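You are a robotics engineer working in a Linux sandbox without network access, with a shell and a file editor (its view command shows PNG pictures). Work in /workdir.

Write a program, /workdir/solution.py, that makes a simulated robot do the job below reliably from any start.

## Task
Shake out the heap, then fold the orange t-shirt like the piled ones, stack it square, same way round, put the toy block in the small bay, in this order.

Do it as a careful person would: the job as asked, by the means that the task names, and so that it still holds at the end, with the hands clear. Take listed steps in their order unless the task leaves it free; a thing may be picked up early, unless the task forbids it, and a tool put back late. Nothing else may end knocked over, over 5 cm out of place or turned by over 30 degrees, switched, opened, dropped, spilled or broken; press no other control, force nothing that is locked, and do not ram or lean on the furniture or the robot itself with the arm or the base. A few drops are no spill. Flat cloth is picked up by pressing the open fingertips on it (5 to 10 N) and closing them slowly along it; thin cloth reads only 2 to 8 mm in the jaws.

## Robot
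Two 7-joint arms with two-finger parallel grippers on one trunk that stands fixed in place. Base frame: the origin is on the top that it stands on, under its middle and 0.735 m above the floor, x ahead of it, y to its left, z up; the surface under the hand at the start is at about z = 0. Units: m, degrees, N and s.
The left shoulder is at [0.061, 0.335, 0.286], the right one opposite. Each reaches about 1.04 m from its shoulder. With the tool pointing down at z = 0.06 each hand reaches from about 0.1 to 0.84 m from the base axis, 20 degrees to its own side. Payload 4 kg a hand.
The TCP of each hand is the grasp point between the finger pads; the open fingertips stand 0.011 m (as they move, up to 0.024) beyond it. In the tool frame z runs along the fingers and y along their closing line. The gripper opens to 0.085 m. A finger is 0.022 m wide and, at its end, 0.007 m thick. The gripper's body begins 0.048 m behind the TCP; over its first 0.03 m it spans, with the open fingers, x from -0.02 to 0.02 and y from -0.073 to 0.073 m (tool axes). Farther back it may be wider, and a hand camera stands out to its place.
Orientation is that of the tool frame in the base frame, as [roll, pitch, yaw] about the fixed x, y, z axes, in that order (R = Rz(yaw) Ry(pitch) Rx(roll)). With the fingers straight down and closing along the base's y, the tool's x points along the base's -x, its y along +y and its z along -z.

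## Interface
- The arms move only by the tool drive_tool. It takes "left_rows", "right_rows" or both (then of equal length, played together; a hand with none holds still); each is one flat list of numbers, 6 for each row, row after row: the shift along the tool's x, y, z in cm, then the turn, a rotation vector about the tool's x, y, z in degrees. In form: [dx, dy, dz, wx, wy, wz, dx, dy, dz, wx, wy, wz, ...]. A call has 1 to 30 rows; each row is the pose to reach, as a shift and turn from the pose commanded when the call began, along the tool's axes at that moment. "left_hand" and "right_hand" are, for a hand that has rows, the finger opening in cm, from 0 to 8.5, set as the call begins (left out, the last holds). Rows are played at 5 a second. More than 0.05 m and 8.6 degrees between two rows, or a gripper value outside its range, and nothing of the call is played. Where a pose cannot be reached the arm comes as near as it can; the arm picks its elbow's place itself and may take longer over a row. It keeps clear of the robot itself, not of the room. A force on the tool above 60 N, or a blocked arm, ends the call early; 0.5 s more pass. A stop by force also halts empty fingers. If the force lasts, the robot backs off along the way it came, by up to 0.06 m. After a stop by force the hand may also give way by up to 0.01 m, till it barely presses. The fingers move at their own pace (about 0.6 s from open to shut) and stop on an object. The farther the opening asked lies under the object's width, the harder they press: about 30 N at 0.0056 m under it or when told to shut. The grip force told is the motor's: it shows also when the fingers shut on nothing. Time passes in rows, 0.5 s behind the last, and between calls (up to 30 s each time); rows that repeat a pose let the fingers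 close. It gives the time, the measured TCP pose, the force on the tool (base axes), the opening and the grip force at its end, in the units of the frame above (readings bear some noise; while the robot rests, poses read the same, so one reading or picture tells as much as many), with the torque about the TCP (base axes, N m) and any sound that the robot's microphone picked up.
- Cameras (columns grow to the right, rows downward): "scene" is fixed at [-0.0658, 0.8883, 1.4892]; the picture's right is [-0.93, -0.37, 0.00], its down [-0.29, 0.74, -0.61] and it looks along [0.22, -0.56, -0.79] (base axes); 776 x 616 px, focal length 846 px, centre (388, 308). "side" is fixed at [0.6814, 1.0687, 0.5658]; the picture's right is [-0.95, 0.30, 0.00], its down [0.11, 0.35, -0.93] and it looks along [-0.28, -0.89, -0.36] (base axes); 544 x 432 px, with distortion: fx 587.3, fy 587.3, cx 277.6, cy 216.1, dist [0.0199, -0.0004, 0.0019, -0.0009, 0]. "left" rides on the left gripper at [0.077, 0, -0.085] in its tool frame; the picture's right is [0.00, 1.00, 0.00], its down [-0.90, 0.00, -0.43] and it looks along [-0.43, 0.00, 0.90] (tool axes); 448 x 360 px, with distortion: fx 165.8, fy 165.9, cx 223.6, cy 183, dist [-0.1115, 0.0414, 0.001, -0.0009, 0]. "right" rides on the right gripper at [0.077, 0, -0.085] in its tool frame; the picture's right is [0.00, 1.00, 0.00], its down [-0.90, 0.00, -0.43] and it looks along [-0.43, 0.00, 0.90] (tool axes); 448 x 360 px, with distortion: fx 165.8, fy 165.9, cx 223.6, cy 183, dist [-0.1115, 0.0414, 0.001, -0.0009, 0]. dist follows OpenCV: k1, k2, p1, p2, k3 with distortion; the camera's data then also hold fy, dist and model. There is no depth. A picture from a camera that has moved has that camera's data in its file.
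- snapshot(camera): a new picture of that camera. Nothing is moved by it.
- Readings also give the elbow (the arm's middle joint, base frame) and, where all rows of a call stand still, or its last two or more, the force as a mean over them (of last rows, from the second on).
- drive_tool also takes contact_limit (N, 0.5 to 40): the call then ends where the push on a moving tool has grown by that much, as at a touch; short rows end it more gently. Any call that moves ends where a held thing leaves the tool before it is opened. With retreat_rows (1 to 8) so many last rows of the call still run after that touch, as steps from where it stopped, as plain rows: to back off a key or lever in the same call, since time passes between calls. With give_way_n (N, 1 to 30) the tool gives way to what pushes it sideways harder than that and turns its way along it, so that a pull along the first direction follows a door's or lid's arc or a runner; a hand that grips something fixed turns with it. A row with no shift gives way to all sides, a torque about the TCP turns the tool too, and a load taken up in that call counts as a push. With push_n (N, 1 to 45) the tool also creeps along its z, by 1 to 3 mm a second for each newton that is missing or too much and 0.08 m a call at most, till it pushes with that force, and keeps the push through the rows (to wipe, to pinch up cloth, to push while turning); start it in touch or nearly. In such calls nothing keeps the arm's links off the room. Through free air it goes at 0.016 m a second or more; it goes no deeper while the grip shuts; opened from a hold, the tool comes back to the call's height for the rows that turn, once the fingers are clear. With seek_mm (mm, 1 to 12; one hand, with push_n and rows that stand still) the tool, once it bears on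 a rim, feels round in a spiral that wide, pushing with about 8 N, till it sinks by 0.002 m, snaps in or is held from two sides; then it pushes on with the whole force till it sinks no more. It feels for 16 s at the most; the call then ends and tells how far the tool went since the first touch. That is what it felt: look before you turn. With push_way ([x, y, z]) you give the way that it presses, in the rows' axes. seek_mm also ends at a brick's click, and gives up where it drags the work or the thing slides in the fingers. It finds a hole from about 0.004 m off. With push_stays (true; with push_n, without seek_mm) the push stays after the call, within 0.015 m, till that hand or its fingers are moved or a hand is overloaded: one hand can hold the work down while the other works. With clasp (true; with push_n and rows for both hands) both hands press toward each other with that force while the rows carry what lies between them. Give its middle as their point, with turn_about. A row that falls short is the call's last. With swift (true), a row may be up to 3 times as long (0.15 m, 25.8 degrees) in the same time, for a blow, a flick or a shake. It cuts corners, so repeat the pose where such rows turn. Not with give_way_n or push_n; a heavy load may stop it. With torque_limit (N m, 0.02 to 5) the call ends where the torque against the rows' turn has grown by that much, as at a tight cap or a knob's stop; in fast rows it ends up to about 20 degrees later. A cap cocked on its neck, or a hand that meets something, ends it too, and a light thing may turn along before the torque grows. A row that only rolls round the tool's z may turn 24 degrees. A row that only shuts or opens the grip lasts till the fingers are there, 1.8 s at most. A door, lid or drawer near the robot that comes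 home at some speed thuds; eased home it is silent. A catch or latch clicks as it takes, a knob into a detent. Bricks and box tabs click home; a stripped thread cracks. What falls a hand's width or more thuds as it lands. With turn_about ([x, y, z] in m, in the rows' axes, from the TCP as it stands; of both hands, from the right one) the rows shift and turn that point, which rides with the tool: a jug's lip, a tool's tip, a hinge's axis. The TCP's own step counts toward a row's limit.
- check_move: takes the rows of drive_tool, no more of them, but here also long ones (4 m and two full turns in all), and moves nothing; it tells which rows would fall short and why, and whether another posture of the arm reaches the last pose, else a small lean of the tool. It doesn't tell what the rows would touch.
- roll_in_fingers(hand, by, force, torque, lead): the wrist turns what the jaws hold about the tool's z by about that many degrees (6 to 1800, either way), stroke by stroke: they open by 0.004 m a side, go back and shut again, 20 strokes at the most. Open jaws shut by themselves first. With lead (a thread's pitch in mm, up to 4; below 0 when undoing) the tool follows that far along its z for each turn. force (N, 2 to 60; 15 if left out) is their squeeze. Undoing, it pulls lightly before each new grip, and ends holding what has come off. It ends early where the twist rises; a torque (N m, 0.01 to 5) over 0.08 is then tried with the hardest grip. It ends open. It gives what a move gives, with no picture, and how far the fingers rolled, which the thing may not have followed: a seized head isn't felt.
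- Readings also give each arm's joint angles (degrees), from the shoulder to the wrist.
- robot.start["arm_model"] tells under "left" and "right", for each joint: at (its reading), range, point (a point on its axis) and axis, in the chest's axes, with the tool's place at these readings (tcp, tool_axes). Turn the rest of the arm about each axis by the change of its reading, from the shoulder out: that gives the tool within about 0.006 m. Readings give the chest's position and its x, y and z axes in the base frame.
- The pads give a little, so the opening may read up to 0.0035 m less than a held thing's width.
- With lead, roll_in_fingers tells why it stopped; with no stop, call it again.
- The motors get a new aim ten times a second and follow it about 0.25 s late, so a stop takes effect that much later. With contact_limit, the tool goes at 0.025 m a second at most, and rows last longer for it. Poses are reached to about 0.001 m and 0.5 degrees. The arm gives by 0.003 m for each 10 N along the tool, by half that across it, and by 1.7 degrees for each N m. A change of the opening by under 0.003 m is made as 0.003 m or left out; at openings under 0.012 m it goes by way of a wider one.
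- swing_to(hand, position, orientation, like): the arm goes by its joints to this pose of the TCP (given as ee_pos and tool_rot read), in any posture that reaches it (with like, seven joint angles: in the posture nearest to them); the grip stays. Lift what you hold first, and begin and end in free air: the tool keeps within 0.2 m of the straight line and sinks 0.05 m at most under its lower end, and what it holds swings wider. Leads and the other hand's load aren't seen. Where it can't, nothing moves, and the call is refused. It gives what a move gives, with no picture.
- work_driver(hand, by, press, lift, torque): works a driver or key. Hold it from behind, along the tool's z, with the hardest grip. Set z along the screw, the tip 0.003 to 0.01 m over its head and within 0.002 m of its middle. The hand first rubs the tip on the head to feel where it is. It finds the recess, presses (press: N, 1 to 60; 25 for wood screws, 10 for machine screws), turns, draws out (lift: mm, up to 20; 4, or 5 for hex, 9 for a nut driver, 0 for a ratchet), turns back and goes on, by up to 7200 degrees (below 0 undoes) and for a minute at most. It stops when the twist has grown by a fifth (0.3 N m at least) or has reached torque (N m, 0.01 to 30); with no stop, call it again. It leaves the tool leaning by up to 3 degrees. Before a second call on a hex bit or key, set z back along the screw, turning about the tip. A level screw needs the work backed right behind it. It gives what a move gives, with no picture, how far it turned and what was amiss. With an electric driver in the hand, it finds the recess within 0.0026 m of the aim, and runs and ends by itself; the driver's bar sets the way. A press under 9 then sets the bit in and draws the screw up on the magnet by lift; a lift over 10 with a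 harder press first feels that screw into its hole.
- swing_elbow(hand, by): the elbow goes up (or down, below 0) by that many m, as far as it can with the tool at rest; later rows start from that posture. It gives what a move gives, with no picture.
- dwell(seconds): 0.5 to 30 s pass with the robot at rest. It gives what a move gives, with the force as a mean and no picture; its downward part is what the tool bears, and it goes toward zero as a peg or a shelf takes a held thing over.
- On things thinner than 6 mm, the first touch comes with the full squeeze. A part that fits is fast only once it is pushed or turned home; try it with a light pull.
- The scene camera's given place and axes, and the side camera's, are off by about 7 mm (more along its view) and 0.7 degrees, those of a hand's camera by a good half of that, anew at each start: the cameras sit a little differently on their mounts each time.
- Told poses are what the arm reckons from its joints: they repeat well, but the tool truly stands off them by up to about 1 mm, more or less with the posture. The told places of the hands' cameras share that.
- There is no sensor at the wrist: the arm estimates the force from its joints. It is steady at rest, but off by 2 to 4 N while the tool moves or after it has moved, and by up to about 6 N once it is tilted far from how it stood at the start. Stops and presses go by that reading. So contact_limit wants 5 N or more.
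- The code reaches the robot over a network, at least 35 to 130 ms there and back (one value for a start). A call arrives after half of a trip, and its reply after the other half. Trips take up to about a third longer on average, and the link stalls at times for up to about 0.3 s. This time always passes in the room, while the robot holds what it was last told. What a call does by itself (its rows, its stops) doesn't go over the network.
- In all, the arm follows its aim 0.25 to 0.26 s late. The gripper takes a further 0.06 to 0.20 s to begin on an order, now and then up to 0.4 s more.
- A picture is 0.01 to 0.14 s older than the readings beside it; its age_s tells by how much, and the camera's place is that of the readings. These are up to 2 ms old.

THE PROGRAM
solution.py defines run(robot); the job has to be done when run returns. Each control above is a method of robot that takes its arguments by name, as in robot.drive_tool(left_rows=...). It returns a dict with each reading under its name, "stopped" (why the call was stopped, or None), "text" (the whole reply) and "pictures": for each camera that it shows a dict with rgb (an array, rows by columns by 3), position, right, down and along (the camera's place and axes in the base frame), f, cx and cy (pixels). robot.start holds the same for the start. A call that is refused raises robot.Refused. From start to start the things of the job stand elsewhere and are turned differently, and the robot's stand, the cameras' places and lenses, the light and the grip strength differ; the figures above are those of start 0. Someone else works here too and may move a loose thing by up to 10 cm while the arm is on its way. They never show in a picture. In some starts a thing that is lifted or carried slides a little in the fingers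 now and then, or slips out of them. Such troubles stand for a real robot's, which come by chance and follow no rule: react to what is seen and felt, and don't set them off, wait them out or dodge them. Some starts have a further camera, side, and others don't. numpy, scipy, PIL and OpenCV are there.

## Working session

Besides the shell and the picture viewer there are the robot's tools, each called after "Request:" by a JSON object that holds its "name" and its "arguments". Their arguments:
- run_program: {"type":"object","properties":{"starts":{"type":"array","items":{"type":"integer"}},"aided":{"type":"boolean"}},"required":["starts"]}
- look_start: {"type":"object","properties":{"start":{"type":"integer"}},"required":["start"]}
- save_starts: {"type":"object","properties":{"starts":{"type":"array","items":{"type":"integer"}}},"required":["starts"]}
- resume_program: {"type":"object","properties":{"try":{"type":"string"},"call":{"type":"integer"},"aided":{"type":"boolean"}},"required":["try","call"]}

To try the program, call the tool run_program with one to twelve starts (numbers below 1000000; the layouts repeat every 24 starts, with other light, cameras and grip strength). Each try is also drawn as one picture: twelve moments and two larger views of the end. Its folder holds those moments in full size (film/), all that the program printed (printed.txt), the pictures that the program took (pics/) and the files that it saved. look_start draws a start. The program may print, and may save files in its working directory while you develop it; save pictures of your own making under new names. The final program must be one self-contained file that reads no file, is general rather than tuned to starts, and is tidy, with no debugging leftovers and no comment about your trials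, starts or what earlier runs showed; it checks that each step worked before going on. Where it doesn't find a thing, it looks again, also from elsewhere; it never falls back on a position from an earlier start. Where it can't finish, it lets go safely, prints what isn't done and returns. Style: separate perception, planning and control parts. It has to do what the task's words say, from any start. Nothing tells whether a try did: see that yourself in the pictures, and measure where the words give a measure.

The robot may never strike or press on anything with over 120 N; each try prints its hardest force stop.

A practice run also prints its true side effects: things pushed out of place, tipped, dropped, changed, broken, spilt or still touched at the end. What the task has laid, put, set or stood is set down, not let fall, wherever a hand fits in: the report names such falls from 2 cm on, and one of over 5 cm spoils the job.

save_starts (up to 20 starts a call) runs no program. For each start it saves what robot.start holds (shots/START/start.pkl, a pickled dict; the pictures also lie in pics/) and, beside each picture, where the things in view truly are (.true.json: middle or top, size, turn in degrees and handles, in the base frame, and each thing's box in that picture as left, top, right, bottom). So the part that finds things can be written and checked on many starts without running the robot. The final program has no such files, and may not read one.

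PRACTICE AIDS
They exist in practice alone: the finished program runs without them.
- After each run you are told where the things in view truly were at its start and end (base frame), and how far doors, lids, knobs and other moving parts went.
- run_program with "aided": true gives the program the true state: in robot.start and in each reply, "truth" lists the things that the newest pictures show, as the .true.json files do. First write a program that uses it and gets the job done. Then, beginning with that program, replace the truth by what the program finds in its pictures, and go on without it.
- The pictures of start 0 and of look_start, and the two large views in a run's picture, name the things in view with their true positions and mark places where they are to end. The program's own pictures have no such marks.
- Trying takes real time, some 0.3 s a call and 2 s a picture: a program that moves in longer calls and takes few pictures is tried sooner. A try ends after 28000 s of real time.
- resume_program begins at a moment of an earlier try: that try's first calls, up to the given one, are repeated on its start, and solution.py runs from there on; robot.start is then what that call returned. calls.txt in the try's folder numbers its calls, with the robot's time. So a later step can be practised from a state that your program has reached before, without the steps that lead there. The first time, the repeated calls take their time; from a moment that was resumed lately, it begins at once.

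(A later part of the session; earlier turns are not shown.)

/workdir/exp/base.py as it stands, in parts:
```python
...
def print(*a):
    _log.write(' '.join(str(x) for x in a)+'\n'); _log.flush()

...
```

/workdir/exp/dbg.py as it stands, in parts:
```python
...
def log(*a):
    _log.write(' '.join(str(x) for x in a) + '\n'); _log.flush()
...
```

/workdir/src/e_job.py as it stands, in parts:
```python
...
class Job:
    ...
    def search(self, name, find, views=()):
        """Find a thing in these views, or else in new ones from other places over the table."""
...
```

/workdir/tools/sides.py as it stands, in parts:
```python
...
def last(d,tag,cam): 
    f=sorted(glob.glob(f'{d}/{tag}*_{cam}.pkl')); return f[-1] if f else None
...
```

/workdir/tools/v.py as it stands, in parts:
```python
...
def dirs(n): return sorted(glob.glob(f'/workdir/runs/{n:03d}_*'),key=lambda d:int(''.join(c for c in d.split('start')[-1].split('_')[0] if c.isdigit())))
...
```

Request:
{"name": "run_program", "arguments": {"starts": [1159,1199,1200,1227,1253,1281,1307,1332,1358,1384,1410,1437], "aided": true}}

```text
start 1159: the program ran to its end; ended at 423 s after 181 calls; force stops 0; side effects: none; picture: runs/016_start1159/film.png
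truly, at the start (base frame, m): orange t-shirt middle [0.48, 0.159, 0.032], its own corners (two of the hem, then the upper outer ends) [[0.435, 0.093, 0.001], [0.473, 0.156, 0.001], [0.588, 0.137, 0.001], [0.386, 0.163, 0.001]], the middle of its top edge [0.55, 0.211, 0.005], 21% lying open; toy block middle [0.02, 0.149, 0.02], turned -25.0 degrees; small bay top [0.453, -0.422, 0.005], turned -41.0 degrees; folded teal t-shirt middle [0.563, -0.292, 0.036], turned -40.0 degrees; folded blue t-shirt middle [0.576, -0.285, 0.015], turned -43.0 degrees; memory tray middle [0.545, -0.318, 0.009], turned -41.0 degrees; blue towel middle [0.773, -0.099, 0.01], its own corners [[0.811, -0.322, 0.001], [0.995, -0.193, 0.001], [0.665, 0.116, 0.001], [0.569, -0.035, 0.001]], 59% lying open; packet of paper clips middle [0.532, 0.352, 0.021], turned -42.0 degrees
truly, at the end (base frame, m): orange t-shirt middle [0.266, -0.005, 0.005], its own corners (two of the hem, then the upper outer ends) [[0.201, 0.254, 0.002], [0.498, 0.139, 0.008], [0.428, -0.18, 0.003], [0.064, 0.01, 0.01]], the middle of its top edge [0.199, -0.152, 0.007], 88% lying open; toy block middle [0.02, 0.149, 0.02], turned -25.0 degrees; small bay top [0.453, -0.422, 0.005], turned -41.0 degrees; memory tray middle [0.545, -0.318, 0.009], turned -41.0 degrees; folded teal t-shirt middle [0.563, -0.292, 0.036], turned -40.0 degrees; folded blue t-shirt middle [0.576, -0.285, 0.015], turned -43.0 degrees

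start 1199: the program ran to its end; ended at 252 s after 110 calls; force stops 0; side effects: child tee is still touched; picture: runs/016_start1199/film.png
truly, at the start (base frame, m): orange t-shirt middle [0.597, 0.271, 0.032], its own corners (two of the hem, then the upper outer ends) [[0.518, 0.274, 0.001], [0.59, 0.275, 0.001], [0.637, 0.168, 0.001], [0.549, 0.353, 0.001]], the middle of its top edge [0.678, 0.241, 0.005], 21% lying open; toy block middle [0.302, 0.579, 0.02], turned -81.0 degrees; small bay top [0.173, -0.102, 0.005], turned -98.0 degrees; folded teal t-shirt middle [0.342, -0.122, 0.036], turned -97.0 degrees; folded blue t-shirt middle [0.351, -0.137, 0.015], turned -99.0 degrees; memory tray middle [0.311, -0.121, 0.009], turned -98.0 degrees
truly, at the end (base frame, m): orange t-shirt middle [0.314, 0.288, 0.005], its own corners (two of the hem, then the upper outer ends) [[0.373, 0.551, 0.004], [0.586, 0.314, 0.006], [0.392, 0.055, 0.009], [0.099, 0.372, 0.005]], the middle of its top edge [0.201, 0.2, 0.004], 89% lying open; toy block middle [0.302, 0.579, 0.02], turned -81.0 degrees; small bay top [0.173, -0.102, 0.005], turned -98.0 degrees; folded teal t-shirt middle [0.342, -0.122, 0.036], turned -97.0 degrees

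start 1200: the program ran to its end; ended at 333 s after 166 calls; force stops 0; side effects: child tee is still touched; picture: runs/016_start1200/film.png
truly, at the start (base frame, m): orange t-shirt middle [0.646, -0.04, 0.032], its own corners (two of the hem, then the upper outer ends) [[0.567, -0.034, 0.001], [0.64, -0.036, 0.001], [0.682, -0.145, 0.001], [0.602, 0.043, 0.001]], the middle of its top edge [0.726, -0.074, 0.005], 21% lying open; toy block middle [0.347, 0.271, 0.02], turned -72.0 degrees; small bay top [0.247, -0.442, 0.005], turned -83.0 degrees; folded teal t-shirt middle [0.415, -0.418, 0.036], turned -82.0 degrees; folded blue t-shirt middle [0.429, -0.42, 0.015], turned -85.0 degrees; memory tray middle [0.385, -0.425, 0.009], turned -83.0 degrees; blue towel middle [0.727, -0.417, 0.01], its own corners [[0.596, -0.601, 0.001], [0.817, -0.64, 0.001], [0.802, -0.189, 0.001], [0.628, -0.227, 0.001]], 59% lying open
truly, at the end (base frame, m): orange t-shirt middle [0.061, -0.151, 0.013], its own corners (two of the hem, then the upper outer ends) [[0.068, -0.069, 0.007], [0.239, -0.022, 0.009], [0.192, -0.269, 0.012], [-0.061, -0.071, 0.009]], the middle of its top edge [0.055, -0.202, 0.007], 52% lying open; toy block middle [0.347, 0.271, 0.02], turned -72.0 degrees; small bay top [0.247, -0.442, 0.005], turned -83.0 degrees; brown shipping box front bottom flap middle [0.011, -0.271, -0.133], turned to 0.0 degrees (shut 90.0, open 0.0); memory tray middle [0.385, -0.425, 0.009], turned -83.0 degrees; folded teal t-shirt middle [0.415, -0.418, 0.036], turned -82.0 degrees; folded blue t-shirt middle [0.429, -0.42, 0.015], turned -85.0 degrees
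truly, parts that move: brown shipping box front bottom flap turns from 90 (shut) to 0 (open) degrees: 0 at the start, 0 to 0 on the way, 0 at the end

start 1227: the program ran to its end; ended at 244 s after 112 calls; force stops 0; side effects: none; picture: runs/016_start1227/film.png
truly, at the start (base frame, m): orange t-shirt middle [0.709, 0.169, 0.032], its own corners (two of the hem, then the upper outer ends) [[0.632, 0.151, 0.001], [0.702, 0.171, 0.001], [0.774, 0.08, 0.001], [0.643, 0.235, 0.001]], the middle of its top edge [0.796, 0.16, 0.005], 20% lying open; toy block middle [0.388, 0.463, 0.02], turned -97.0 degrees; small bay top [0.234, -0.313, 0.005], turned -68.0 degrees; folded teal t-shirt middle [0.39, -0.246, 0.036], turned -67.0 degrees; folded blue t-shirt middle [0.403, -0.25, 0.015], turned -69.0 degrees; memory tray middle [0.363, -0.261, 0.009], turned -68.0 degrees
truly, at the end (base frame, m): orange t-shirt middle [0.34, 0.099, 0.005], its own corners (two of the hem, then the upper outer ends) [[0.325, 0.355, 0.01], [0.589, 0.205, 0.003], [0.471, -0.056, 0.03], [0.13, 0.145, 0.003]], the middle of its top edge [0.259, -0.027, 0.018], 87% lying open; toy block middle [0.388, 0.463, 0.02], turned -97.0 degrees; small bay top [0.248, -0.298, 0.005], turned -68.0 degrees; folded teal t-shirt middle [0.403, -0.233, 0.036], turned -67.0 degrees; folded blue t-shirt middle [0.416, -0.236, 0.015], turned -69.0 degrees; memory tray middle [0.377, -0.246, 0.009], turned -68.0 degrees

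start 1253: the program ran to its end; ended at 346 s after 152 calls; force stops 0; side effects: none; picture: runs/016_start1253/film.png
truly, at the start (base frame, m): orange t-shirt middle [0.716, 0.005, 0.032], its own corners (two of the hem, then the upper outer ends) [[0.637, 0.004, 0.001], [0.71, 0.009, 0.001], [0.762, -0.095, 0.001], [0.664, 0.084, 0.001]], the middle of its top edge [0.799, -0.021, 0.005], 21% lying open; toy block middle [0.37, 0.342, 0.02], turned -108.0 degrees; small bay top [0.261, -0.289, 0.005], turned -111.0 degrees; folded teal t-shirt middle [0.421, -0.347, 0.036], turned -110.0 degrees; folded blue t-shirt middle [0.427, -0.356, 0.015], turned -113.0 degrees; memory tray middle [0.39, -0.339, 0.009], turned -111.0 degrees
truly, at the end (base frame, m): orange t-shirt middle [0.386, 0.115, 0.004], its own corners (two of the hem, then the upper outer ends) [[0.45, 0.365, 0.002], [0.652, 0.124, 0.002], [0.448, -0.135, 0.015], [0.175, 0.241, 0.008]], the middle of its top edge [0.24, 0.0, 0.002], 95% lying open; toy block middle [0.37, 0.342, 0.02], turned -108.0 degrees; small bay top [0.261, -0.289, 0.005], turned -111.0 degrees

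start 1281: the program ran to its end; ended at 286 s after 112 calls; force stops 0; side effects: none; picture: runs/016_start1281/film.png
truly, at the start (base frame, m): orange t-shirt middle [0.666, 0.212, 0.032], its own corners (two of the hem, then the upper outer ends) [[0.592, 0.184, 0.001], [0.659, 0.213, 0.001], [0.743, 0.132, 0.001], [0.591, 0.269, 0.001]], the middle of its top edge [0.753, 0.215, 0.005], 20% lying open; toy block middle [0.356, 0.425, 0.02], turned -79.0 degrees; small bay top [0.244, -0.36, 0.005], turned -91.0 degrees; folded teal t-shirt middle [0.414, -0.36, 0.036], turned -90.0 degrees; folded blue t-shirt middle [0.424, -0.369, 0.015], turned -93.0 degrees; memory tray middle [0.383, -0.363, 0.009], turned -91.0 degrees; blue towel middle [0.727, -0.267, 0.01], its own corners [[0.596, -0.451, 0.001], [0.817, -0.49, 0.001], [0.802, -0.039, 0.001], [0.628, -0.077, 0.001]], 59% lying open
truly, at the end (base frame, m): orange t-shirt middle [0.441, 0.096, 0.004], its own corners (two of the hem, then the upper outer ends) [[0.547, 0.343, 0.002], [0.715, 0.08, 0.002], [0.482, -0.157, 0.007], [0.246, 0.24, 0.008]], the middle of its top edge [0.293, 0.001, 0.002], 94% lying open; toy block middle [0.356, 0.425, 0.02], turned -79.0 degrees; small bay top [0.244, -0.36, 0.005], turned -91.0 degrees; packet of price tags middle [0.871, -0.003, 0.025], turned -93.0 degrees

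start 1307: the program ran to its end; ended at 356 s after 157 calls; force stops 0; side effects: none; picture: runs/016_start1307/film.png
truly, at the start (base frame, m): orange t-shirt middle [0.686, 0.171, 0.032], its own corners (two of the hem, then the upper outer ends) [[0.607, 0.175, 0.001], [0.68, 0.175, 0.001], [0.724, 0.067, 0.001], [0.64, 0.254, 0.001]], the middle of its top edge [0.767, 0.139, 0.005], 21% lying open; toy block middle [0.382, 0.447, 0.02], turned -84.0 degrees; small bay top [0.211, -0.342, 0.005], turned -95.0 degrees; folded teal t-shirt middle [0.381, -0.353, 0.036], turned -94.0 degrees; folded blue t-shirt middle [0.391, -0.365, 0.015], turned -96.0 degrees; memory tray middle [0.35, -0.354, 0.009], turned -95.0 degrees; blue towel middle [0.727, -0.267, 0.01], its own corners [[0.596, -0.451, 0.001], [0.817, -0.49, 0.001], [0.802, -0.039, 0.001], [0.628, -0.077, 0.001]], 59% lying open
truly, at the end (base frame, m): orange t-shirt middle [0.356, 0.055, 0.004], its own corners (two of the hem, then the upper outer ends) [[0.399, 0.322, 0.002], [0.628, 0.101, 0.003], [0.446, -0.168, 0.011], [0.154, 0.153, 0.01]], the middle of its top edge [0.271, -0.055, 0.024], 90% lying open; toy block middle [0.382, 0.447, 0.02], turned -84.0 degrees; small bay top [0.211, -0.342, 0.005], turned -95.0 degrees; memory tray middle [0.35, -0.354, 0.009], turned -95.0 degrees; folded teal t-shirt middle [0.381, -0.353, 0.036], turned -94.0 degrees; folded blue t-shirt middle [0.391, -0.365, 0.015], turned -96.0 degrees; brown shipping box left bottom flap middle [0.015, -0.086, -0.126], turned to 0.0 degrees (shut 90.0, open 0.0); brown shipping box front bottom flap middle [0.011, -0.121, -0.133], turned to 0.0 degrees (shut 90.0, open 0.0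); brown shipping box back bottom flap middle [0.011, -0.291, -0.123], turned to 0.0 degrees (shut 90.0, open 0.0)
truly, parts that move: brown shipping box left bottom flap turns from 90 (shut) to 0 (open) degrees: 0 at the start, 0 to 0 on the way, 0 at the end; brown shipping box front bottom flap turns from 90 (shut) to 0 (open) degrees: 0 at the start, 0 to 0 on the way, 0 at the end; brown shipping box back bottom flap turns from 90 (shut) to 0 (open) degrees: 0 at the start, 0 to 0 on the way, 0 at the end

start 1332: the program ran to its end; ended at 272 s after 125 calls; force stops 0; side effects: none; picture: runs/016_start1332/film.png
truly, at the start (base frame, m): orange t-shirt middle [0.687, 0.152, 0.032], its own corners (two of the hem, then the upper outer ends) [[0.608, 0.145, 0.001], [0.68, 0.156, 0.001], [0.74, 0.056, 0.001], [0.629, 0.227, 0.001]], the middle of its top edge [0.771, 0.133, 0.005], 20% lying open; toy block middle [0.383, 0.411, 0.02], turned -107.0 degrees; small bay top [0.218, -0.324, 0.005], turned -104.0 degrees; folded teal t-shirt middle [0.384, -0.362, 0.036], turned -103.0 degrees; folded blue t-shirt middle [0.392, -0.374, 0.015], turned -105.0 degrees; memory tray middle [0.353, -0.357, 0.009], turned -104.0 degrees
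truly, at the end (base frame, m): orange t-shirt middle [0.341, 0.056, 0.004], its own corners (two of the hem, then the upper outer ends) [[0.435, 0.31, 0.002], [0.615, 0.05, 0.004], [0.378, -0.205, 0.007], [0.154, 0.188, 0.005]], the middle of its top edge [0.202, -0.042, 0.018], 92% lying open; toy block middle [0.383, 0.411, 0.02], turned -107.0 degrees; small bay top [0.218, -0.324, 0.005], turned -104.0 degrees
truly, parts that move: brown shipping box left bottom flap turns from 90 (shut) to 0 (open) degrees: 0 at the start, 0 to 0 on the way, 0 at the end; brown shipping box front bottom flap turns from 90 (shut) to 0 (open) degrees: 0 at the start, 0 to 0 on the way, 0 at the end; brown shipping box back bottom flap turns from 90 (shut) to 0 (open) degrees: 0 at the start, 0 to 0 on the way, 0 at the end; brown shipping box right bottom flap turns from 90 (shut) to 0 (open) degrees: -0 at the start, -0 to -0 on the way, -0 at the end

start 1358: the program ran to its end; ended at 323 s after 165 calls; force stops 0; side effects: none; picture: runs/016_start1358/film.png
truly, at the start (base frame, m): orange t-shirt middle [0.651, 0.115, 0.032], its own corners (two of the hem, then the upper outer ends) [[0.577, 0.087, 0.001], [0.644, 0.116, 0.001], [0.728, 0.035, 0.001], [0.576, 0.172, 0.001]], the middle of its top edge [0.738, 0.118, 0.005], 21% lying open; toy block middle [0.313, 0.389, 0.02], turned -116.0 degrees; small bay top [0.208, -0.293, 0.005], turned -103.0 degrees; folded teal t-shirt middle [0.375, -0.329, 0.036], turned -102.0 degrees; folded blue t-shirt middle [0.382, -0.342, 0.015], turned -105.0 degrees; memory tray middle [0.344, -0.325, 0.009], turned -103.0 degrees
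truly, at the end (base frame, m): orange t-shirt middle [0.23, 0.009, 0.006], its own corners (two of the hem, then the upper outer ends) [[0.327, 0.244, 0.012], [0.49, -0.02, 0.003], [0.29, -0.148, 0.024], [0.094, 0.144, 0.006]], the middle of its top edge [0.164, -0.029, 0.008], 75% lying open; toy block middle [0.313, 0.389, 0.02], turned -116.0 degrees; small bay top [0.208, -0.293, 0.005], turned -103.0 degrees; memory tray middle [0.344, -0.325, 0.009], turned -103.0 degrees; folded teal t-shirt middle [0.375, -0.329, 0.036], turned -102.0 degrees; folded blue t-shirt middle [0.382, -0.342, 0.015], turned -105.0 degrees

start 1384: the program ran to its end; ended at 235 s after 126 calls; force stops 0; side effects: child tee is still touched; picture: runs/016_start1384/film.png
truly, at the start (base frame, m): orange t-shirt middle [0.645, 0.215, 0.032], its own corners (two of the hem, then the upper outer ends) [[0.565, 0.215, 0.001], [0.638, 0.219, 0.001], [0.688, 0.114, 0.001], [0.594, 0.295, 0.001]], the middle of its top edge [0.727, 0.188, 0.005], 20% lying open; toy block middle [0.373, 0.562, 0.02], turned -97.0 degrees; small bay top [0.223, -0.242, 0.005], turned -73.0 degrees; folded teal t-shirt middle [0.384, -0.187, 0.036], turned -71.0 degrees; folded blue t-shirt middle [0.397, -0.188, 0.015], turned -74.0 degrees; memory tray middle [0.355, -0.2, 0.009], turned -73.0 degrees
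truly, at the end (base frame, m): orange t-shirt middle [0.246, 0.253, 0.007], its own corners (two of the hem, then the upper outer ends) [[0.408, 0.45, 0.011], [0.495, 0.152, 0.003], [0.246, 0.067, 0.024], [0.158, 0.406, 0.028]], the middle of its top edge [0.167, 0.219, 0.006], 78% lying open; toy block middle [0.373, 0.562, 0.02], turned -97.0 degrees; small bay top [0.223, -0.242, 0.005], turned -73.0 degrees; label feeder middle [0.108, 0.46, -0.089], turned 0.0 degrees; small brown board middle [0.108, 0.349, -0.13], turned 0.0 degrees; brown shipping box left wall middle [0.105, 0.014, -0.126], turned to 2.0 degrees (shut 90.0, open 0.0); old mobile phone middle [0.026, 0.259, -0.115], turned 0.0 degrees; brown shipping box left bottom flap middle [0.015, 0.014, -0.126], turned to 0.0 degrees (shut 90.0, open 0.0); brown shipping box front bottom flap middle [0.011, -0.021, -0.133], turned to 0.0 degrees (shut 90.0, open 0.0); folded teal t-shirt middle [0.384, -0.187, 0.036], turned -71.0 degrees; memory tray middle [0.355, -0.2, 0.009], turned -73.0 degrees; folded blue t-shirt middle [0.397, -0.188, 0.015], turned -74.0 degrees; brown shipping box back wall middle [0.105, -0.191, -0.123], turned to 178.0 degrees (shut 90.0, open 0.0); brown shipping box back bottom flap middle [0.011, -0.191, -0.123], turned to 0.0 degrees (shut 90.0, open 0.0)
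truly, parts that move: brown shipping box left wall turns from 90 (shut) to 0 (open) degrees: 2 at the start, 2 to 2 on the way, 2 at the end; brown shipping box back wall turns from 90 (shut) to 0 (open) degrees: 178 at the start, 178 to 178 on the way, 178 at the end; brown shipping box left bottom flap turns from 90 (shut) to 0 (open) degrees: 0 at the start, 0 to 0 on the way, 0 at the end; brown shipping box front bottom flap turns from 90 (shut) to 0 (open) degrees: 0 at the start, 0 to 0 on the way, 0 at the end; brown shipping box back bottom flap turns from 90 (shut) to 0 (open) degrees: 0 at the start, 0 to 0 on the way, 0 at the end; brown shipping box right bottom flap turns from 90 (shut) to 0 (open) degrees: -0 at the start, -0 to -0 on the way, -0 at the end

start 1410: the program ran to its end; ended at 256 s after 111 calls; force stops 0; side effects: none; picture: runs/016_start1410/film.png
truly, at the start (base frame, m): orange t-shirt middle [0.71, 0.113, 0.032], its own corners (two of the hem, then the upper outer ends) [[0.632, 0.125, 0.001], [0.704, 0.117, 0.001], [0.737, 0.005, 0.001], [0.673, 0.199, 0.001]], the middle of its top edge [0.787, 0.072, 0.005], 20% lying open; toy block middle [0.35, 0.317, 0.02], turned -79.0 degrees; small bay top [0.279, -0.304, 0.005], turned -102.0 degrees; folded teal t-shirt middle [0.446, -0.336, 0.036], turned -101.0 degrees; folded blue t-shirt middle [0.454, -0.35, 0.015], turned -104.0 degrees; memory tray middle [0.415, -0.333, 0.009], turned -102.0 degrees
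truly, at the end (base frame, m): orange t-shirt middle [0.373, 0.077, 0.004], its own corners (two of the hem, then the upper outer ends) [[0.392, 0.342, 0.014], [0.64, 0.148, 0.006], [0.49, -0.16, 0.01], [0.145, 0.152, 0.003]], the middle of its top edge [0.256, -0.065, 0.002], 96% lying open; toy block middle [0.35, 0.317, 0.02], turned -79.0 degrees; small bay top [0.279, -0.304, 0.005], turned -102.0 degrees

start 1437: the program ran to its end; ended at 294 s after 137 calls; force stops 0; side effects: none; picture: runs/016_start1437/film.png
truly, at the start (base frame, m): orange t-shirt middle [0.637, 0.138, 0.032], its own corners (two of the hem, then the upper outer ends) [[0.559, 0.124, 0.001], [0.63, 0.14, 0.001], [0.698, 0.046, 0.001], [0.573, 0.207, 0.001]], the middle of its top edge [0.723, 0.125, 0.005], 21% lying open; toy block middle [0.359, 0.4, 0.02], turned -104.0 degrees; small bay top [0.217, -0.449, 0.005], turned -69.0 degrees; folded teal t-shirt middle [0.375, -0.385, 0.036], turned -68.0 degrees; folded blue t-shirt middle [0.388, -0.388, 0.015], turned -71.0 degrees; memory tray middle [0.347, -0.399, 0.009], turned -69.0 degrees; blue towel middle [0.727, -0.317, 0.01], its own corners [[0.596, -0.501, 0.001], [0.817, -0.54, 0.001], [0.802, -0.089, 0.001], [0.628, -0.127, 0.001]], 59% lying open
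truly, at the end (base frame, m): orange t-shirt middle [0.41, 0.131, 0.004], its own corners (two of the hem, then the upper outer ends) [[0.521, 0.378, 0.006], [0.682, 0.102, 0.002], [0.44, -0.128, 0.01], [0.218, 0.283, 0.004]], the middle of its top edge [0.26, 0.041, 0.002], 95% lying open; toy block middle [0.359, 0.4, 0.02], turned -104.0 degrees; small bay top [0.217, -0.449, 0.005], turned -69.0 degrees
truly, parts that move: brown shipping box left bottom flap turns from 90 (shut) to 0 (open) degrees: 0 at the start, 0 to 0 on the way, 0 at the end; brown shipping box front bottom flap turns from 90 (shut) to 0 (open) degrees: 0 at the start, 0 to 0 on the way, 0 at the end; brown shipping box back bottom flap turns from 90 (shut) to 0 (open) degrees: 0 at the start, 0 to 0 on the way, 0 at the end
```

```bash
cd /workdir && cat > tools/cyc.py <<'EOF'
"""python -m tools.cyc RUN: the course of the spreading"""
from tools.s import *
import re
for d in dirs(int(sys.argv[1])):
    L=open(d+'/log.txt').read().split('\n'); out=[d.split('start')[-1]]; hem=None; tag=''
    for k,l in enumerate(L):
        if l.startswith('FLAP'): out.append('V'+l.split()[1])
        if ' strain ' in l and l.split()[0] in ('heap','flap','close','again'): tag=l.split()[0]; out.append(tag+('' if float(l.split()[-1])<15 else '!%s'%l.split()[-1]))
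        if re.search(r"_hand': 0[,}]",l) and 'drive_tool' in l: out.append('%s/%s'%tuple(round(1000*float(re.search(r'w (\S+)',q)[1]),1) for q in L[k+1:k+3]))
        if l.startswith('  truth'):
            h=np.array(eval(re.search(r'\[\[.*?\]\]',l)[0]))[:2,:2]
            if hem is not None and tag=='flap': out.append('hem%d,%d'%tuple(np.linalg.norm(h-hem,axis=1)*1000)); tag=''
            hem=h
        if l.startswith('= is_spread'):
            m=re.search(r'len (\S+) twist (\S+)',l); out.append('[%s %s]'%(l.split()[2][0],'L%s t%s'%(m[1][2:],m[2]) if m else '-'))
        if l.startswith(('SETBACK spread','CRASH','   REFUSED')): out.append('<'+l.strip()[:70]+'>')
    print(' '.join(out)); print()
EOF
python -m tools.cyc 16
```

```text
1159 [F L142 t-17] heap!15.2 3.1/3.6 <SETBACK spread stopped in row 10 (left hand): the arm was blocked (upp> [F L280 t-6] V0 flap 2.9/2.9 hem14,46 [T L402 t-1] close 2.4/2.4 [F L298 t-2] again!56.4 4.8/4.3 [F L301 t-3] V1 flap 3.6/4.1 hem55,36 [T L414 t0] close 2.4/4.1 [F L295 t3] again!56.8 6.7/4.1 [F L297 t-1] V2 flap 2.9/6.0 hem201,278 [F L263 t-16] close 3.1/7.7 [F L163 t5] again!15.2 4.8/3.6 <SETBACK spread stopped in row 10 (left hand): the arm was blocked (upp> [F L297 t-1] V3 flap 1.7/4.3 hem72,67 [F L368 t-1] close 2.9/4.1 [F L283 t-5] V4 flap 2.9/2.9

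1199 [F L129 t3] heap 2.4/2.4 [F L278 t-7] V1 flap 2.7/2.4 hem66,43 [T L382 t-1] close 4.8/2.4 [F L274 t-3] again!22.4 2.7/6.8 [F L281 t1] V2 flap 2.7/2.0 hem60,41 [T L398 t1] close 5.1/2.7 [F L285 t-2] again 4.1/6.1 [F L288 t-0] V3 flap 1.7/1.7 hem78,55 [T L378 t2]

1200 [F L131 t-12] heap 2.5/2.7 [F L278 t-4] V2 flap 4.5/2.0 hem278,178 [F L298 t9] close 2.7/3.5 [F L187 t-13] again 4.5/4.7 [F L287 t-0] V3 flap 3.2/3.2 hem106,97 [F L352 t2] close 3.5/4.0 [F L265 t-2] V4 flap 4.5/4.0 hem98,74 [F L362 t1] close 3.5/3.5 [F L276 t-2] V5 flap!19.9 4.7/3.5 <SETBACK spread a hand fell short of its path> hem102,63 [F L345 t1] close!24.4 4.5/4.0 [F L245 t9] V0 flap!35.9 4.0/6.0 <SETBACK spread a hand fell short of its path>

1227 [F L134 t-13] heap 3.2/1.8 [F L267 t1] V3 flap 3.5/3.8 hem135,264 [F L301 t-18] close 7.3/6.3 [F L201 t-12] again <SETBACK spread a hand fell short of its path> [F L206 t-14] again 3.2/3.8 [F L275 t-2] V4 flap 2.1/2.1 hem39,28 [T L388 t1] close 3.5/2.8 [F L272 t3] again!36.0 [F L273 t3] V5 flap 3.2/4.6 hem79,50 [T L379 t1]

1253 [F L138 t-11] heap 3.6/2.0 [F L282 t-4] V4 flap 1.2/2.8 0.4/2.8 4.0/2.8 hem26,45 [T L388 t1] close 3.2/3.2 [F L283 t1] again!17.9 4.4/4.8 [F L290 t1] V5 flap 2.4/4.4 hem39,27 [T L391 t2] close 3.6/2.8 [F L288 t3] again!28.7 4.4/4.4 [F L291 t1] V0 flap 2.4/2.8 hem210,254 [F L312 t-18] close 2.4/1.6 [F L214 t-16] again!30.3 4.4/4.0 [F L293 t-0] V1 flap 2.0/3.2 hem44,2 [T L404 t2]

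1281 [F L141 t-21] heap 2.3/2.9 [F L283 t-5] V5 flap 4.1/4.9 hem193,236 [F L322 t-25] close 2.9/7.2 [F L214 t-11] again 3.5/6.7 [F L285 t-3] V0 flap 2.9/2.3 hem30,31 [T L403 t2] close 2.3/2.9 [F L290 t2] again 4.3/4.3 [F L293 t3] V1 flap 2.3/3.5 hem40,29 [T L395 t1]

1307 [F L136 t-11] heap 2.4/3.2 [F L285 t-5] V0 flap 3.5/3.5 hem18,35 [T L402 t1] close 2.4/3.5 [F L277 t1] again 4.6/4.6 [F L285 t1] V1 flap 3.5/3.8 hem19,34 [T L408 t-0] close 3.2/2.8 [F L298 t0] again 5.9/3.8 [F L294 t3] V2 flap 2.8/4.6 hem169,254 [F L270 t-19] close 5.3/5.3 [F L224 t-47] again 4.9/3.5 [F L297 t2] V3 flap 3.5/3.5 hem99,70 [F L370 t2] close 3.8/3.8 [F L272 t2] V4 flap 3.2/2.4

1332 [F L133 t-27] heap 2.7/2.7 [F L272 t-8] V1 flap 2.7/3.6 hem65,32 [T L395 t0] close 4.8/2.7 [F L281 t2] again 4.4/4.1 [F L270 t1] V2 flap 2.0/2.7 hem234,239 [F L224 t5] close 2.4/3.6 [F L166 t-40] again 3.6/4.4 [F L284 t-1] V3 flap 3.2/4.4 hem99,64 [F L365 t1] close 4.8/2.4 [F L272 t-2] V4 flap 3.2/2.4 hem76,50 [T L387 t3]

1358 [F L142 t-25] heap 2.8/2.1 [F L285 t-5] V2 flap 2.8/3.2 hem247,292 [F L293 t2] close 2.4/4.9 [F L196 t5] again 3.8/5.3 [F L290 t0] V3 flap 2.8/3.5 hem119,104 [F L350 t1] close 3.8/3.8 [F L264 t0] V4 flap 5.6/6.6 <SETBACK spread stopped in row 8 (left hand): the arm was blocked (arm > hem104,101 [F L337 t-3] close!40.8 <SETBACK spread a hand fell short of its path> [F L337 t-3] close!40.8 <SETBACK spread a hand fell short of its path> [F L338 t-3] close!41.8 <SETBACK spread a hand fell short of its path> [F L338 t-3] close!41.0 <SETBACK spread a hand fell short of its path>

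1384 [F L147 t-32] heap 3.2/3.5 [F L280 t-3] V3 flap 5.9/3.2 hem108,86 [F L360 t-0] close!21.7 3.2/3.8 [F L270 t2] V4 flap!67.9 3.2/6.3 <SETBACK spread a hand fell short of its path> hem79,61 [F L347 t3] close!62.8 <SETBACK spread a hand fell short of its path> [F L346 t3] close!61.7 <SETBACK spread a hand fell short of its path> [F L347 t3] close!61.4 <SETBACK spread a hand fell short of its path> [F L347 t2] close!60.0 <SETBACK spread a hand fell short of its path> [F L347 t3] close!60.9 <SETBACK spread a hand fell short of its path> [F L347 t2] close!61.5 <SETBACK spread a hand fell short of its path> [F L346 t1] close!62.3 <SETBACK spread a hand fell short of its path>

1410 [F L128 t28] heap 2.9/2.9 [F L270 t-4] V4 flap 2.0/2.9 hem25,42 [T L397 t2] close 2.9/3.3 [F L286 t3] again!16.6 5.3/4.0 [F L286 t2] V5 flap 2.9/3.5 hem38,33 [T L391 t0] close 3.3/2.4 [F L282 t2] again 4.0/6.4 [F L287 t2] V0 flap 2.0/2.4 hem35,25 [T L398 t-2]

1437 [F L140 t-29] heap 2.9/2.5 [F L281 t-4] V5 flap 2.5/4.4 <SETBACK spread stopped in row 3 (left hand): the held thing left the t> hem1,4 [F L303 t-2] V0 flap 4.0/3.2 hem236,201 [F L270 t4] close 2.5/4.7 [F L169 t2] again 4.0/4.0 [F L310 t4] V1 flap 4.0/5.1 hem148,169 [F L298 t-6] close 6.8/3.6 [F L214 t2] again 4.7/4.0 [F L290 t2] V2 flap 2.5/2.9 hem33,32 [T L403 t2]
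```

```bash
cd /workdir && grep -n -m1 -B28 -A3 'SETBACK' runs/016_start1159/log.txt | cut -c1-330; grep '= survey' runs/016_start1159/log.txt; echo; grep -n -m1 -B14 -A1 'SETBACK' runs/016_start1227/log.txt | cut -c1-330; grep MOVED runs/016*/log.txt | cut -c1-200
```

```text
59-   #18 drive_tool 8 {'left_hand': 3.8, 'right_hand': 3.8} t 46.3 real 15 None
60-      l [0.3746, 0.1793, 0.0247] [-1.7, -0.2, 5.6] w 0.0384 0.8 [  26   34    5  129  -24   14 -133]
61-      r [0.5882, 0.1467, 0.0278] [0.2, 0.1, 5.2] w 0.0379 0.2 [ 30  57 -13  80  -8  17  33]
62-   #19 drive_tool 1 {'left_hand': 0, 'right_hand': 0} t 51.9 real 82 None
63-      l [0.3764, 0.1796, 0.0258] [0.7, -0.6, 7.9] w 0.0031 6.5 [  26   34    5  129  -24   14 -132]
64-      r [0.5882, 0.1478, 0.0287] [0.9, 1.7, 5.7] w 0.0036 4.0 [ 30  57 -13  80  -8  17  33]
65-   #20 drive_tool 14 {} t 56.1 real 55 None
66-      l [0.2794, 0.2481, 0.1703] [-1.2, -0.6, -0.1] w 0.0031 7.7 [  54    7   32  130    0   51 -151]
67-      r [0.5427, 0.1038, 0.1699] [1.1, 0.4, 0.2] w 0.0036 3.5 [ 38  39   5  83 -27  40 -24]
68-   #21 drive_tool 14 {} t 59.5 real 39 None
69-      l [0.167, 0.2455, 0.4067] [-1.0, -1.0, 0.5] w 0.0031 6.4 [  57  -12   25  102   -5  109 -161]
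70-      r [0.5335, -0.001, 0.4031] [0.3, 0.4, -0.5] w 0.0036 3.6 [ 42  20  21  70 -22  71 -52]
71-   #22 drive_tool 8 {'swift': True} t 62.4 real 29 None
72-      l [0.2028, 0.2968, 0.3774] [-1.6, -0.6, 1.0] w 0.0031 6.2 [  46   -5   13  105    9  107 -160]
73-      r [0.5661, 0.0521, 0.3679] [1.8, 0.4, 0.4] w 0.0036 2.9 [ 32  18   9  94 -54  35 -21]
74-   #23 drive_tool 7 {'swift': True} t 69.7 real 55 None
75-      l [0.2685, 0.4018, 0.3224] [-1.0, -1.7, -0.9] w 0.0029 6.6 [ -80  -52  -93  129   26   62 -152]
76-      r [0.6382, 0.1669, 0.3124] [3.7, -0.8, 0.1] w 0.0036 3.8 [  31   41    1   99 -140   46   64]
77-   #24 drive_tool 11 {} t 72.9 real 28 None
78-      l [0.2224, 0.3405, 0.2378] [-1.5, 0.1, 1.1] w 0.0029 6.5 [ -42  -14  -49  130    5   66 -136]
79-      r [0.5939, 0.0964, 0.2319] [1.5, 0.5, 0.4] w 0.0036 3.2 [ 43  34  20  89 -57  34 -20]
80-   #25 swing_elbow 0 {'hand': 'left', 'by': 0.02} t 74.4 real 10 None
81-      l [0.2228, 0.3407, 0.238] [0.2, 1.1, 0.8] w 0.0029 6.5 [ -28  -11  -39  130    8   66 -142]
82-      r [0.5939, 0.0963, 0.2315] [1.2, 0.0, 0.4] w 0.0036 4.2 [ 43  34  20  89 -57  34 -20]
83-   #26 drive_tool 10 {} t 78.0 real 38 stopped in row 10 (left hand): the arm was blocked (upper arm on something outside); the commanded pose is now the measured one
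84-      l [0.1319, 0.181, 0.0437] [-0.6, 0.1, 1.8] w 0.0029 6.0 [  16   41  -19  136  -12   33 -149]
85-      r [0.4962, -0.0584, 0.0419] [-0.1, -0.7, 0.1] w 0.0036 3.9 [ 51  48  32  94 -34  46 -36]
86-      ! ['the left upper arm leant on something, up to 55 N', 'hardest press of base, trunk or arm so far: 54 N', 'stops so far: 1', 'stopped in row 10 (left hand): the arm was blocked (upper arm on something outside); the commanded pose is now the measured one']
87:SETBACK spread stopped in row 10 (left hand): the arm was blocked (upper arm on something outside); the commanded pose is now the measured one
88-SETBACK stopped in row 10 (left hand): the arm was blocked (upper arm on something outside); the commanded pose is now the measured one
89-   #27 drive_tool 1 {} t 78.8 real 10 None
90-      l [0.1321, 0.181, 0.0437] [-0.6, 0.1, 1.8] w 0.0029 6.1 [  16   41  -19  136  -12   33 -149]
= survey None cal [ 2.703  1.972 -2.049] [-2.698  1.159  4.542] wall [0.719 0.169] 44.7 side -0.120 block [0.025 0.155] 63.4 0.035 x 0.038 pile [ 0.559 -0.299] 50.8 0.208 x 0.172 tray [ 0.545 -0.321] -131.1 0.356 x 0.246 laid [0.483 0.27 ] 54.0 pile true [ 0.563 -0.292] 50.0 pile err [-0.008 -0.002] 0.8 bay err [ 0.001 -0.002] cpu 10.0

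161-      r [0.5176, 0.1001, 0.2644] [-2.3, -0.1, -1.9] w 0.0199 0.1 [ 39  51  -5  35   0  96 -83]
162-   #48 drive_tool 10 {'left_hand': 2.0, 'right_hand': 2.0} t 115.0 real 3 None
163-      l [0.3718, 0.2754, 0.3551] [-1.5, -0.1, 0.9] w 0.0199 0.1 [   8    6    5   92   -7   90 -140]
164-      r [0.5389, 0.1122, 0.3552] [-2.7, -1.7, -2.0] w 0.0199 0.1 [ 36  45  -7  31  -4  94 -83]
165-  truth [0.381, 0.088, 0.013] [[0.401, 0.259, 0.004], [0.576, 0.027, 0.002], [0.477, -0.043, 0.003], [0.186, 0.183, 0.008]] [0.354, 0.088, 0.006] 0.48 0.044 [[0.399, 0.275, 0.003], [0.165, 0.199, 0.008], [0.479, -0.066, 0.011], [0.576, 0.027, 0.002]]
166-   #49 snap s1e_left
167-   #50 snap s1e_right
168-= is_spread False [0.496 0.156] 39.5 w 0.314 len 0.201 twist -12 True False [-0.229  0.236 -0.139 -0.17 ] cpu 0.2
169-again strain 2.4
170-     l 133:-13,3 129:-11,5 125:-16,1 121:-22,-2 121:-22,-2 121:-19,12 121:-19,12 121:-19,12* 121:-14,3 121:-11,6 121:-9,9 121:-7,12 122:-5,15 122:-10,23 122:-18,18 122:-18,18 122:-10,14 122:-15,22 122:-10,14 122:-15,22 122:-15,22 122:-10,14 122:-10,14 122:-1,19 122:-1,19 122:-3,17 122:-5,14 122:-7,12 122:-9,9 122:-16,16 122:
171-     r -41:1,10 -40:0,6 -39:0,3 -38:0,0 -38:0,0 -38:0,0 -38:0,0 -38:0,0* -38:0,0 -38:2,3 -38:5,6 -38:7,9 -38:9,12 -38:9,12 -38:17,6 -38:23,14 -38:26,17 -38:26,17 -38:26,17 -38:26,17 -38:40,19 -38:54,21 -38:51,49 -38:59,43 -38:59,43 -38:45,25 -38:29,21 -38:13,17 -38:5,6 -38:3,4 -38:0,0 -38:0,0 -38:0,0 -38:0,0 -38:0,0
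172-   #51 drive_tool 13 {'left_hand': 5.0, 'right_hand': 5.0} t 118.5 real 12 None
173-      l [0.1944, 0.1858, 0.0278] [0.0, 2.2, 11.2] w 0.0511 2.4 [  42   37    2  132   -8   33 -156]
174-      r [0.4912, -0.047, 0.0378] [-7.3, -2.0, 30.0] w 0.0528 8.8 [ 32  46  -3  90   4  44 -75]
175:SETBACK spread a hand fell short of its path
176-SETBACK a hand fell short of its path
runs/016_start1227/log.txt:  MOVED folded teal t-shirt [0.39, -0.246, 0.036] [0.403, -0.233, 0.036] -67.0 0
runs/016_start1227/log.txt:  MOVED folded blue t-shirt [0.403, -0.25, 0.015] [0.416, -0.236, 0.015] -69.0 0
runs/016_start1227/log.txt:  MOVED memory tray [0.363, -0.261, 0.009] [0.377, -0.246, 0.009] -68.0 0
```

View /workdir/shots/7/pics/000_scene.png

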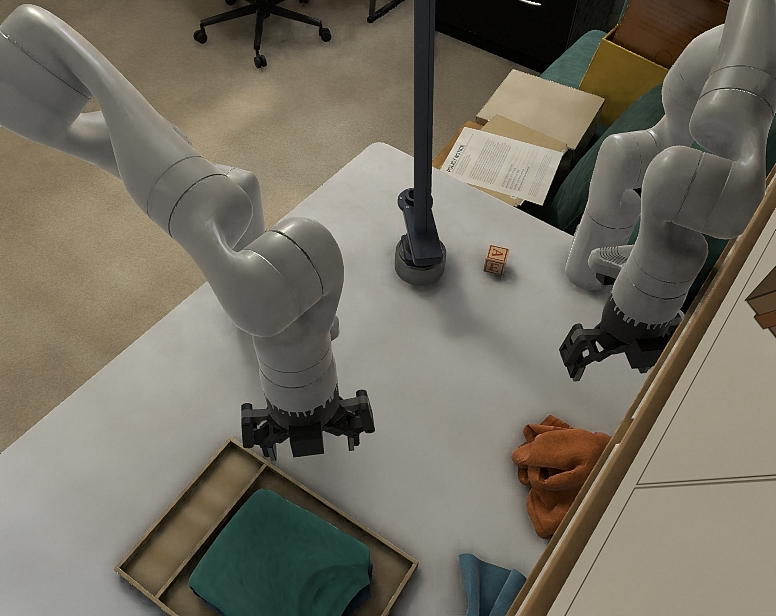

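```bash
cd /workdir && cat > /tmp/sw.py <<'EOF'
import re,glob,sys
import numpy as np
from tools import kin
rows=[]
for f in glob.glob('runs/016_*/log.txt'):
    L=open(f).read().split('\n'); last={}
    for k,l in enumerate(L):
        m=re.match(r'\s+([lr]) (\[.*?\]) \[.*?\] w \S+ \S+ \[(.*?)\]',l)
        if 'swing_' in l and l.strip().startswith('#'):
            h=re.search(r"'hand': '(.)",l)[1]; q=L[k+1 if h=='l' else k+2]; a=np.array(re.search(r'\[([^\[]*)\]$',q)[1].split(),float)
            by=re.search(r"'by': (\S+)}",l); H='left' if h=='l' else 'right'
            e=[kin.fk(H,x)[2][3] for x in (last[h],a)]
            rows.append((l.split()[1],float(by[1]) if by else 0,last[h],a,e[1][2]-e[0][2],L[k+3][:150] if '!' in L[k+3] else ''))
        if m: last[m[1]]=np.array(m[3].split(),float)
print(len(rows),sum(r[0]=='swing_to' for r in rows))
for r in sorted(rows,key=lambda r:(r[0],-r[1]))[:14]+[r for r in rows if r[0]=='swing_to'][:12]: print(r[0],r[1],r[2].astype(int),r[3].astype(int),'%.3f'%r[4],r[5])
EOF
python /tmp/sw.py 2>&1 || PYTHONPATH=. python /tmp/sw.py; grep -h REFUSED runs/016*/log.txt | cut -c1-300 | head; grep -h '= survey' runs/016*/log.txt | sed 's/.*pile err/pile err/' ; cat tools/swivel.py
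```

```text
Traceback (most recent call last):
  File "/tmp/sw.py", line 12, in <module>
    e=[kin.fk(H,x)[2][3] for x in (last[h],a)]
                                   ~~~~^^^
KeyError: 'r'
pile err [-0.008 -0.002] 0.8 bay err [ 0.001 -0.002] cpu 10.0
pile err [-0.003 -0.004] 1.5 bay err [ 0.006 -0.007] cpu 9.2
pile err [-0.004 -0.002] 0.3 bay err [0.002 0.   ] cpu 9.3
pile err [-0.004 -0.008] 1.2 bay err [ 0.006 -0.007] cpu 9.1
pile err [-0.003 -0.004] 0.4 bay err [ 0.003 -0.004] cpu 9.1
pile err [-0.002 -0.002] 0.5 bay err [ 0.005 -0.003] cpu 9.5
pile err [-0.005 -0.002] 1.3 bay err [ 0.001 -0.002] cpu 9.3
pile err [-0.    -0.002] 1.0 bay err [ 0.008 -0.004] cpu 9.1
pile err [-0.006 -0.003] 0.5 bay err [-0.    -0.002] cpu 9.2
pile err [-0.004 -0.004] 0.4 bay err [ 0.004 -0.002] cpu 9.1
pile err [-0.003 -0.   ] 0.7 bay err [ 0.005 -0.001] cpu 9.5
pile err [-0.004 -0.001] 0.9 bay err [ 0.003 -0.   ] cpu 9.3
from tools.kin import *
import re,glob,sys
def calls(d):
    out=[];tag=''
    for l in open(d+'/log.txt'):
        if 'strain' in l: tag=l.split(' strain')[0]
        m=re.match(r'\s+#(\d+) (\w+) (\d+)',l)
        if m: out.append(dict(n=int(m[1]),name=m[2],rows=int(m[3]),tag=tag))
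        m=re.match(r'\s+([lr]) (\[.*?\]) .*\[([-\d\s]+)\]$',l)
        if m and ' w ' in l: out[-1][m[1]]=np.array(m[3].split(),float)
    return out
def swivel(h,q):
    x,M,P,Ax=fk(h,q); sh=np.array([0.061,0.335*(1 if h=='left' else -1),0.286]); w=x-0.3095*M[:,2]
    e=P[3]; t=(w-sh)/np.linalg.norm(w-sh); a=np.cross((0,0,1),t); a/=np.linalg.norm(a); u=np.cross(t,a)
    return np.degrees(np.arctan2((e-sh)@a,(e-sh)@u))
if __name__=='__main__':
  for s in sys.argv[2:]:
    C=calls(glob.glob(f'runs/{int(sys.argv[1]):03d}_start{s}')[0]); print(s)
    for a,b in zip(C,C[1:]):
        if b['rows']==1: continue
        row='%2d %-9s %2d'%(b['n'],b['tag'],b['rows'])
        for h in ('left','right'):
            q=a[h[0]]; x0,M0=fk(h,q)[:2]; x1,M1=fk(h,b[h[0]])[:2]; rv=Rot.from_matrix(M0.T@M1).as_rotvec()
            for t in np.linspace(0,1,16)[1:]: q,_=ik(h,x0+(x1-x0)*t,M0@Rot.from_rotvec(rv*t).as_matrix(),q)
            row+='   %s %4.0f (model %4.0f) j2 %3.0f'%(h[0],swivel(h,b[h[0]]),swivel(h,q),b[h[0]][1])
        print(row)Traceback (most recent call last):
  File "/tmp/sw.py", line 12, in <module>
    e=[kin.fk(H,x)[2][3] for x in (last[h],a)]
                                   ~~~~^^^
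KeyError: 'r'
```

```bash
cd /workdir && sed -i "s/; H='left' if h=='l' else 'right'/; H='left' if h=='l' else 'right'; last.setdefault(h,a)/" /tmp/sw.py && PYTHONPATH=. python /tmp/sw.py; python -m tools.swivel 16 1159 2>&1 | head -30
```

```text
1159
 2 sv        12   l    2 (model    3) j2  10   r    2 (model    3) j2  17
 3 sv        12   l    1 (model    1) j2   7   r    7 (model    6) j2  18
 4 sv        12   l    1 (model    1) j2   1   r   13 (model   12) j2  20
 5 sv        12   l    0 (model    0) j2   4   r   20 (model   20) j2  23
 6 sv         0   l    0 (model    0) j2   4   r   -0 (model   20) j2  20
 9 sv         6   l    0 (model    0) j2   4   r    1 (model    1) j2  17
11 s1         6   l    0 (model    0) j2   4   r   -0 (model   -0) j2  20
14 heap      12   l   -0 (model   -0) j2   2   r   -8 (model   -9) j2  26
15 heap      12   l  -21 (model  -17) j2  28   r  -24 (model  -24) j2  54
16 heap       0   l  -18 (model  -21) j2  26   r  -24 (model  -24) j2  54
17 heap       0   l  -18 (model  -18) j2  26   r  -12 (model  -24) j2  51
18 heap       8   l   -2 (model    1) j2  34   r  -12 (model  -12) j2  57
20 heap      14   l   -5 (model   -3) j2   7   r    2 (model    4) j2  39
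21 heap      14   l    9 (model   10) j2 -12   r    9 (model    7) j2  20
22 heap       8   l    2 (model    3) j2  -5   r    3 (model    3) j2  18
23 heap       7   l  -59 (model  -34) j2 -52   r   -0 (model   -1) j2  41
24 heap      11   l  -18 (model  -22) j2 -14   r   11 (model    8) j2  34
25 heap       0   l  -12 (model  -18) j2 -11   r   11 (model   11) j2  34
26 heap      10   l   13 (model   27) j2  41   r   23 (model   24) j2  48
30 heap       3   l    9 (model    9) j2  22   r   23 (model   23) j2  39
31 s1         0   l    9 (model    9) j2  22   r   10 (model   23) j2  36
32 s1         8   l    7 (model    6) j2  12   r   12 (model   12) j2  23
33 s1         0   l    1 (model    6) j2  10   r   12 (model   12) j2  23
34 s1         0   l    1 (model    1) j2  10   r   -0 (model   12) j2  22
37 flap      10   l    2 (model    2) j2   5   r   -2 (model   -2) j2  32
38 flap      10   l    5 (model    6) j2  16   r   -2 (model   -2) j2  37
39 flap       9   l   12 (model   13) j2  35   r   -4 (model   -3) j2  55
41 flap      10   l   12 (model    7) j2  41   r   -5 (model   -5) j2  32
42 flap       6   l   13 (model   13) j2  37   r  -16 (model  -16) j2  26Traceback (most recent call last):
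  File "/tmp/sw.py", line 13, in <module>
    rows.append((l.split()[1],float(by[1]) if by else 0,last[h],a,e[1][2]-e[0][2],L[k+3][:150] if '!' in L[k+3] else ''))
                              ~~~~~^^^^^^^
ValueError: could not convert string to float: 'np.float64(0.025)'
```

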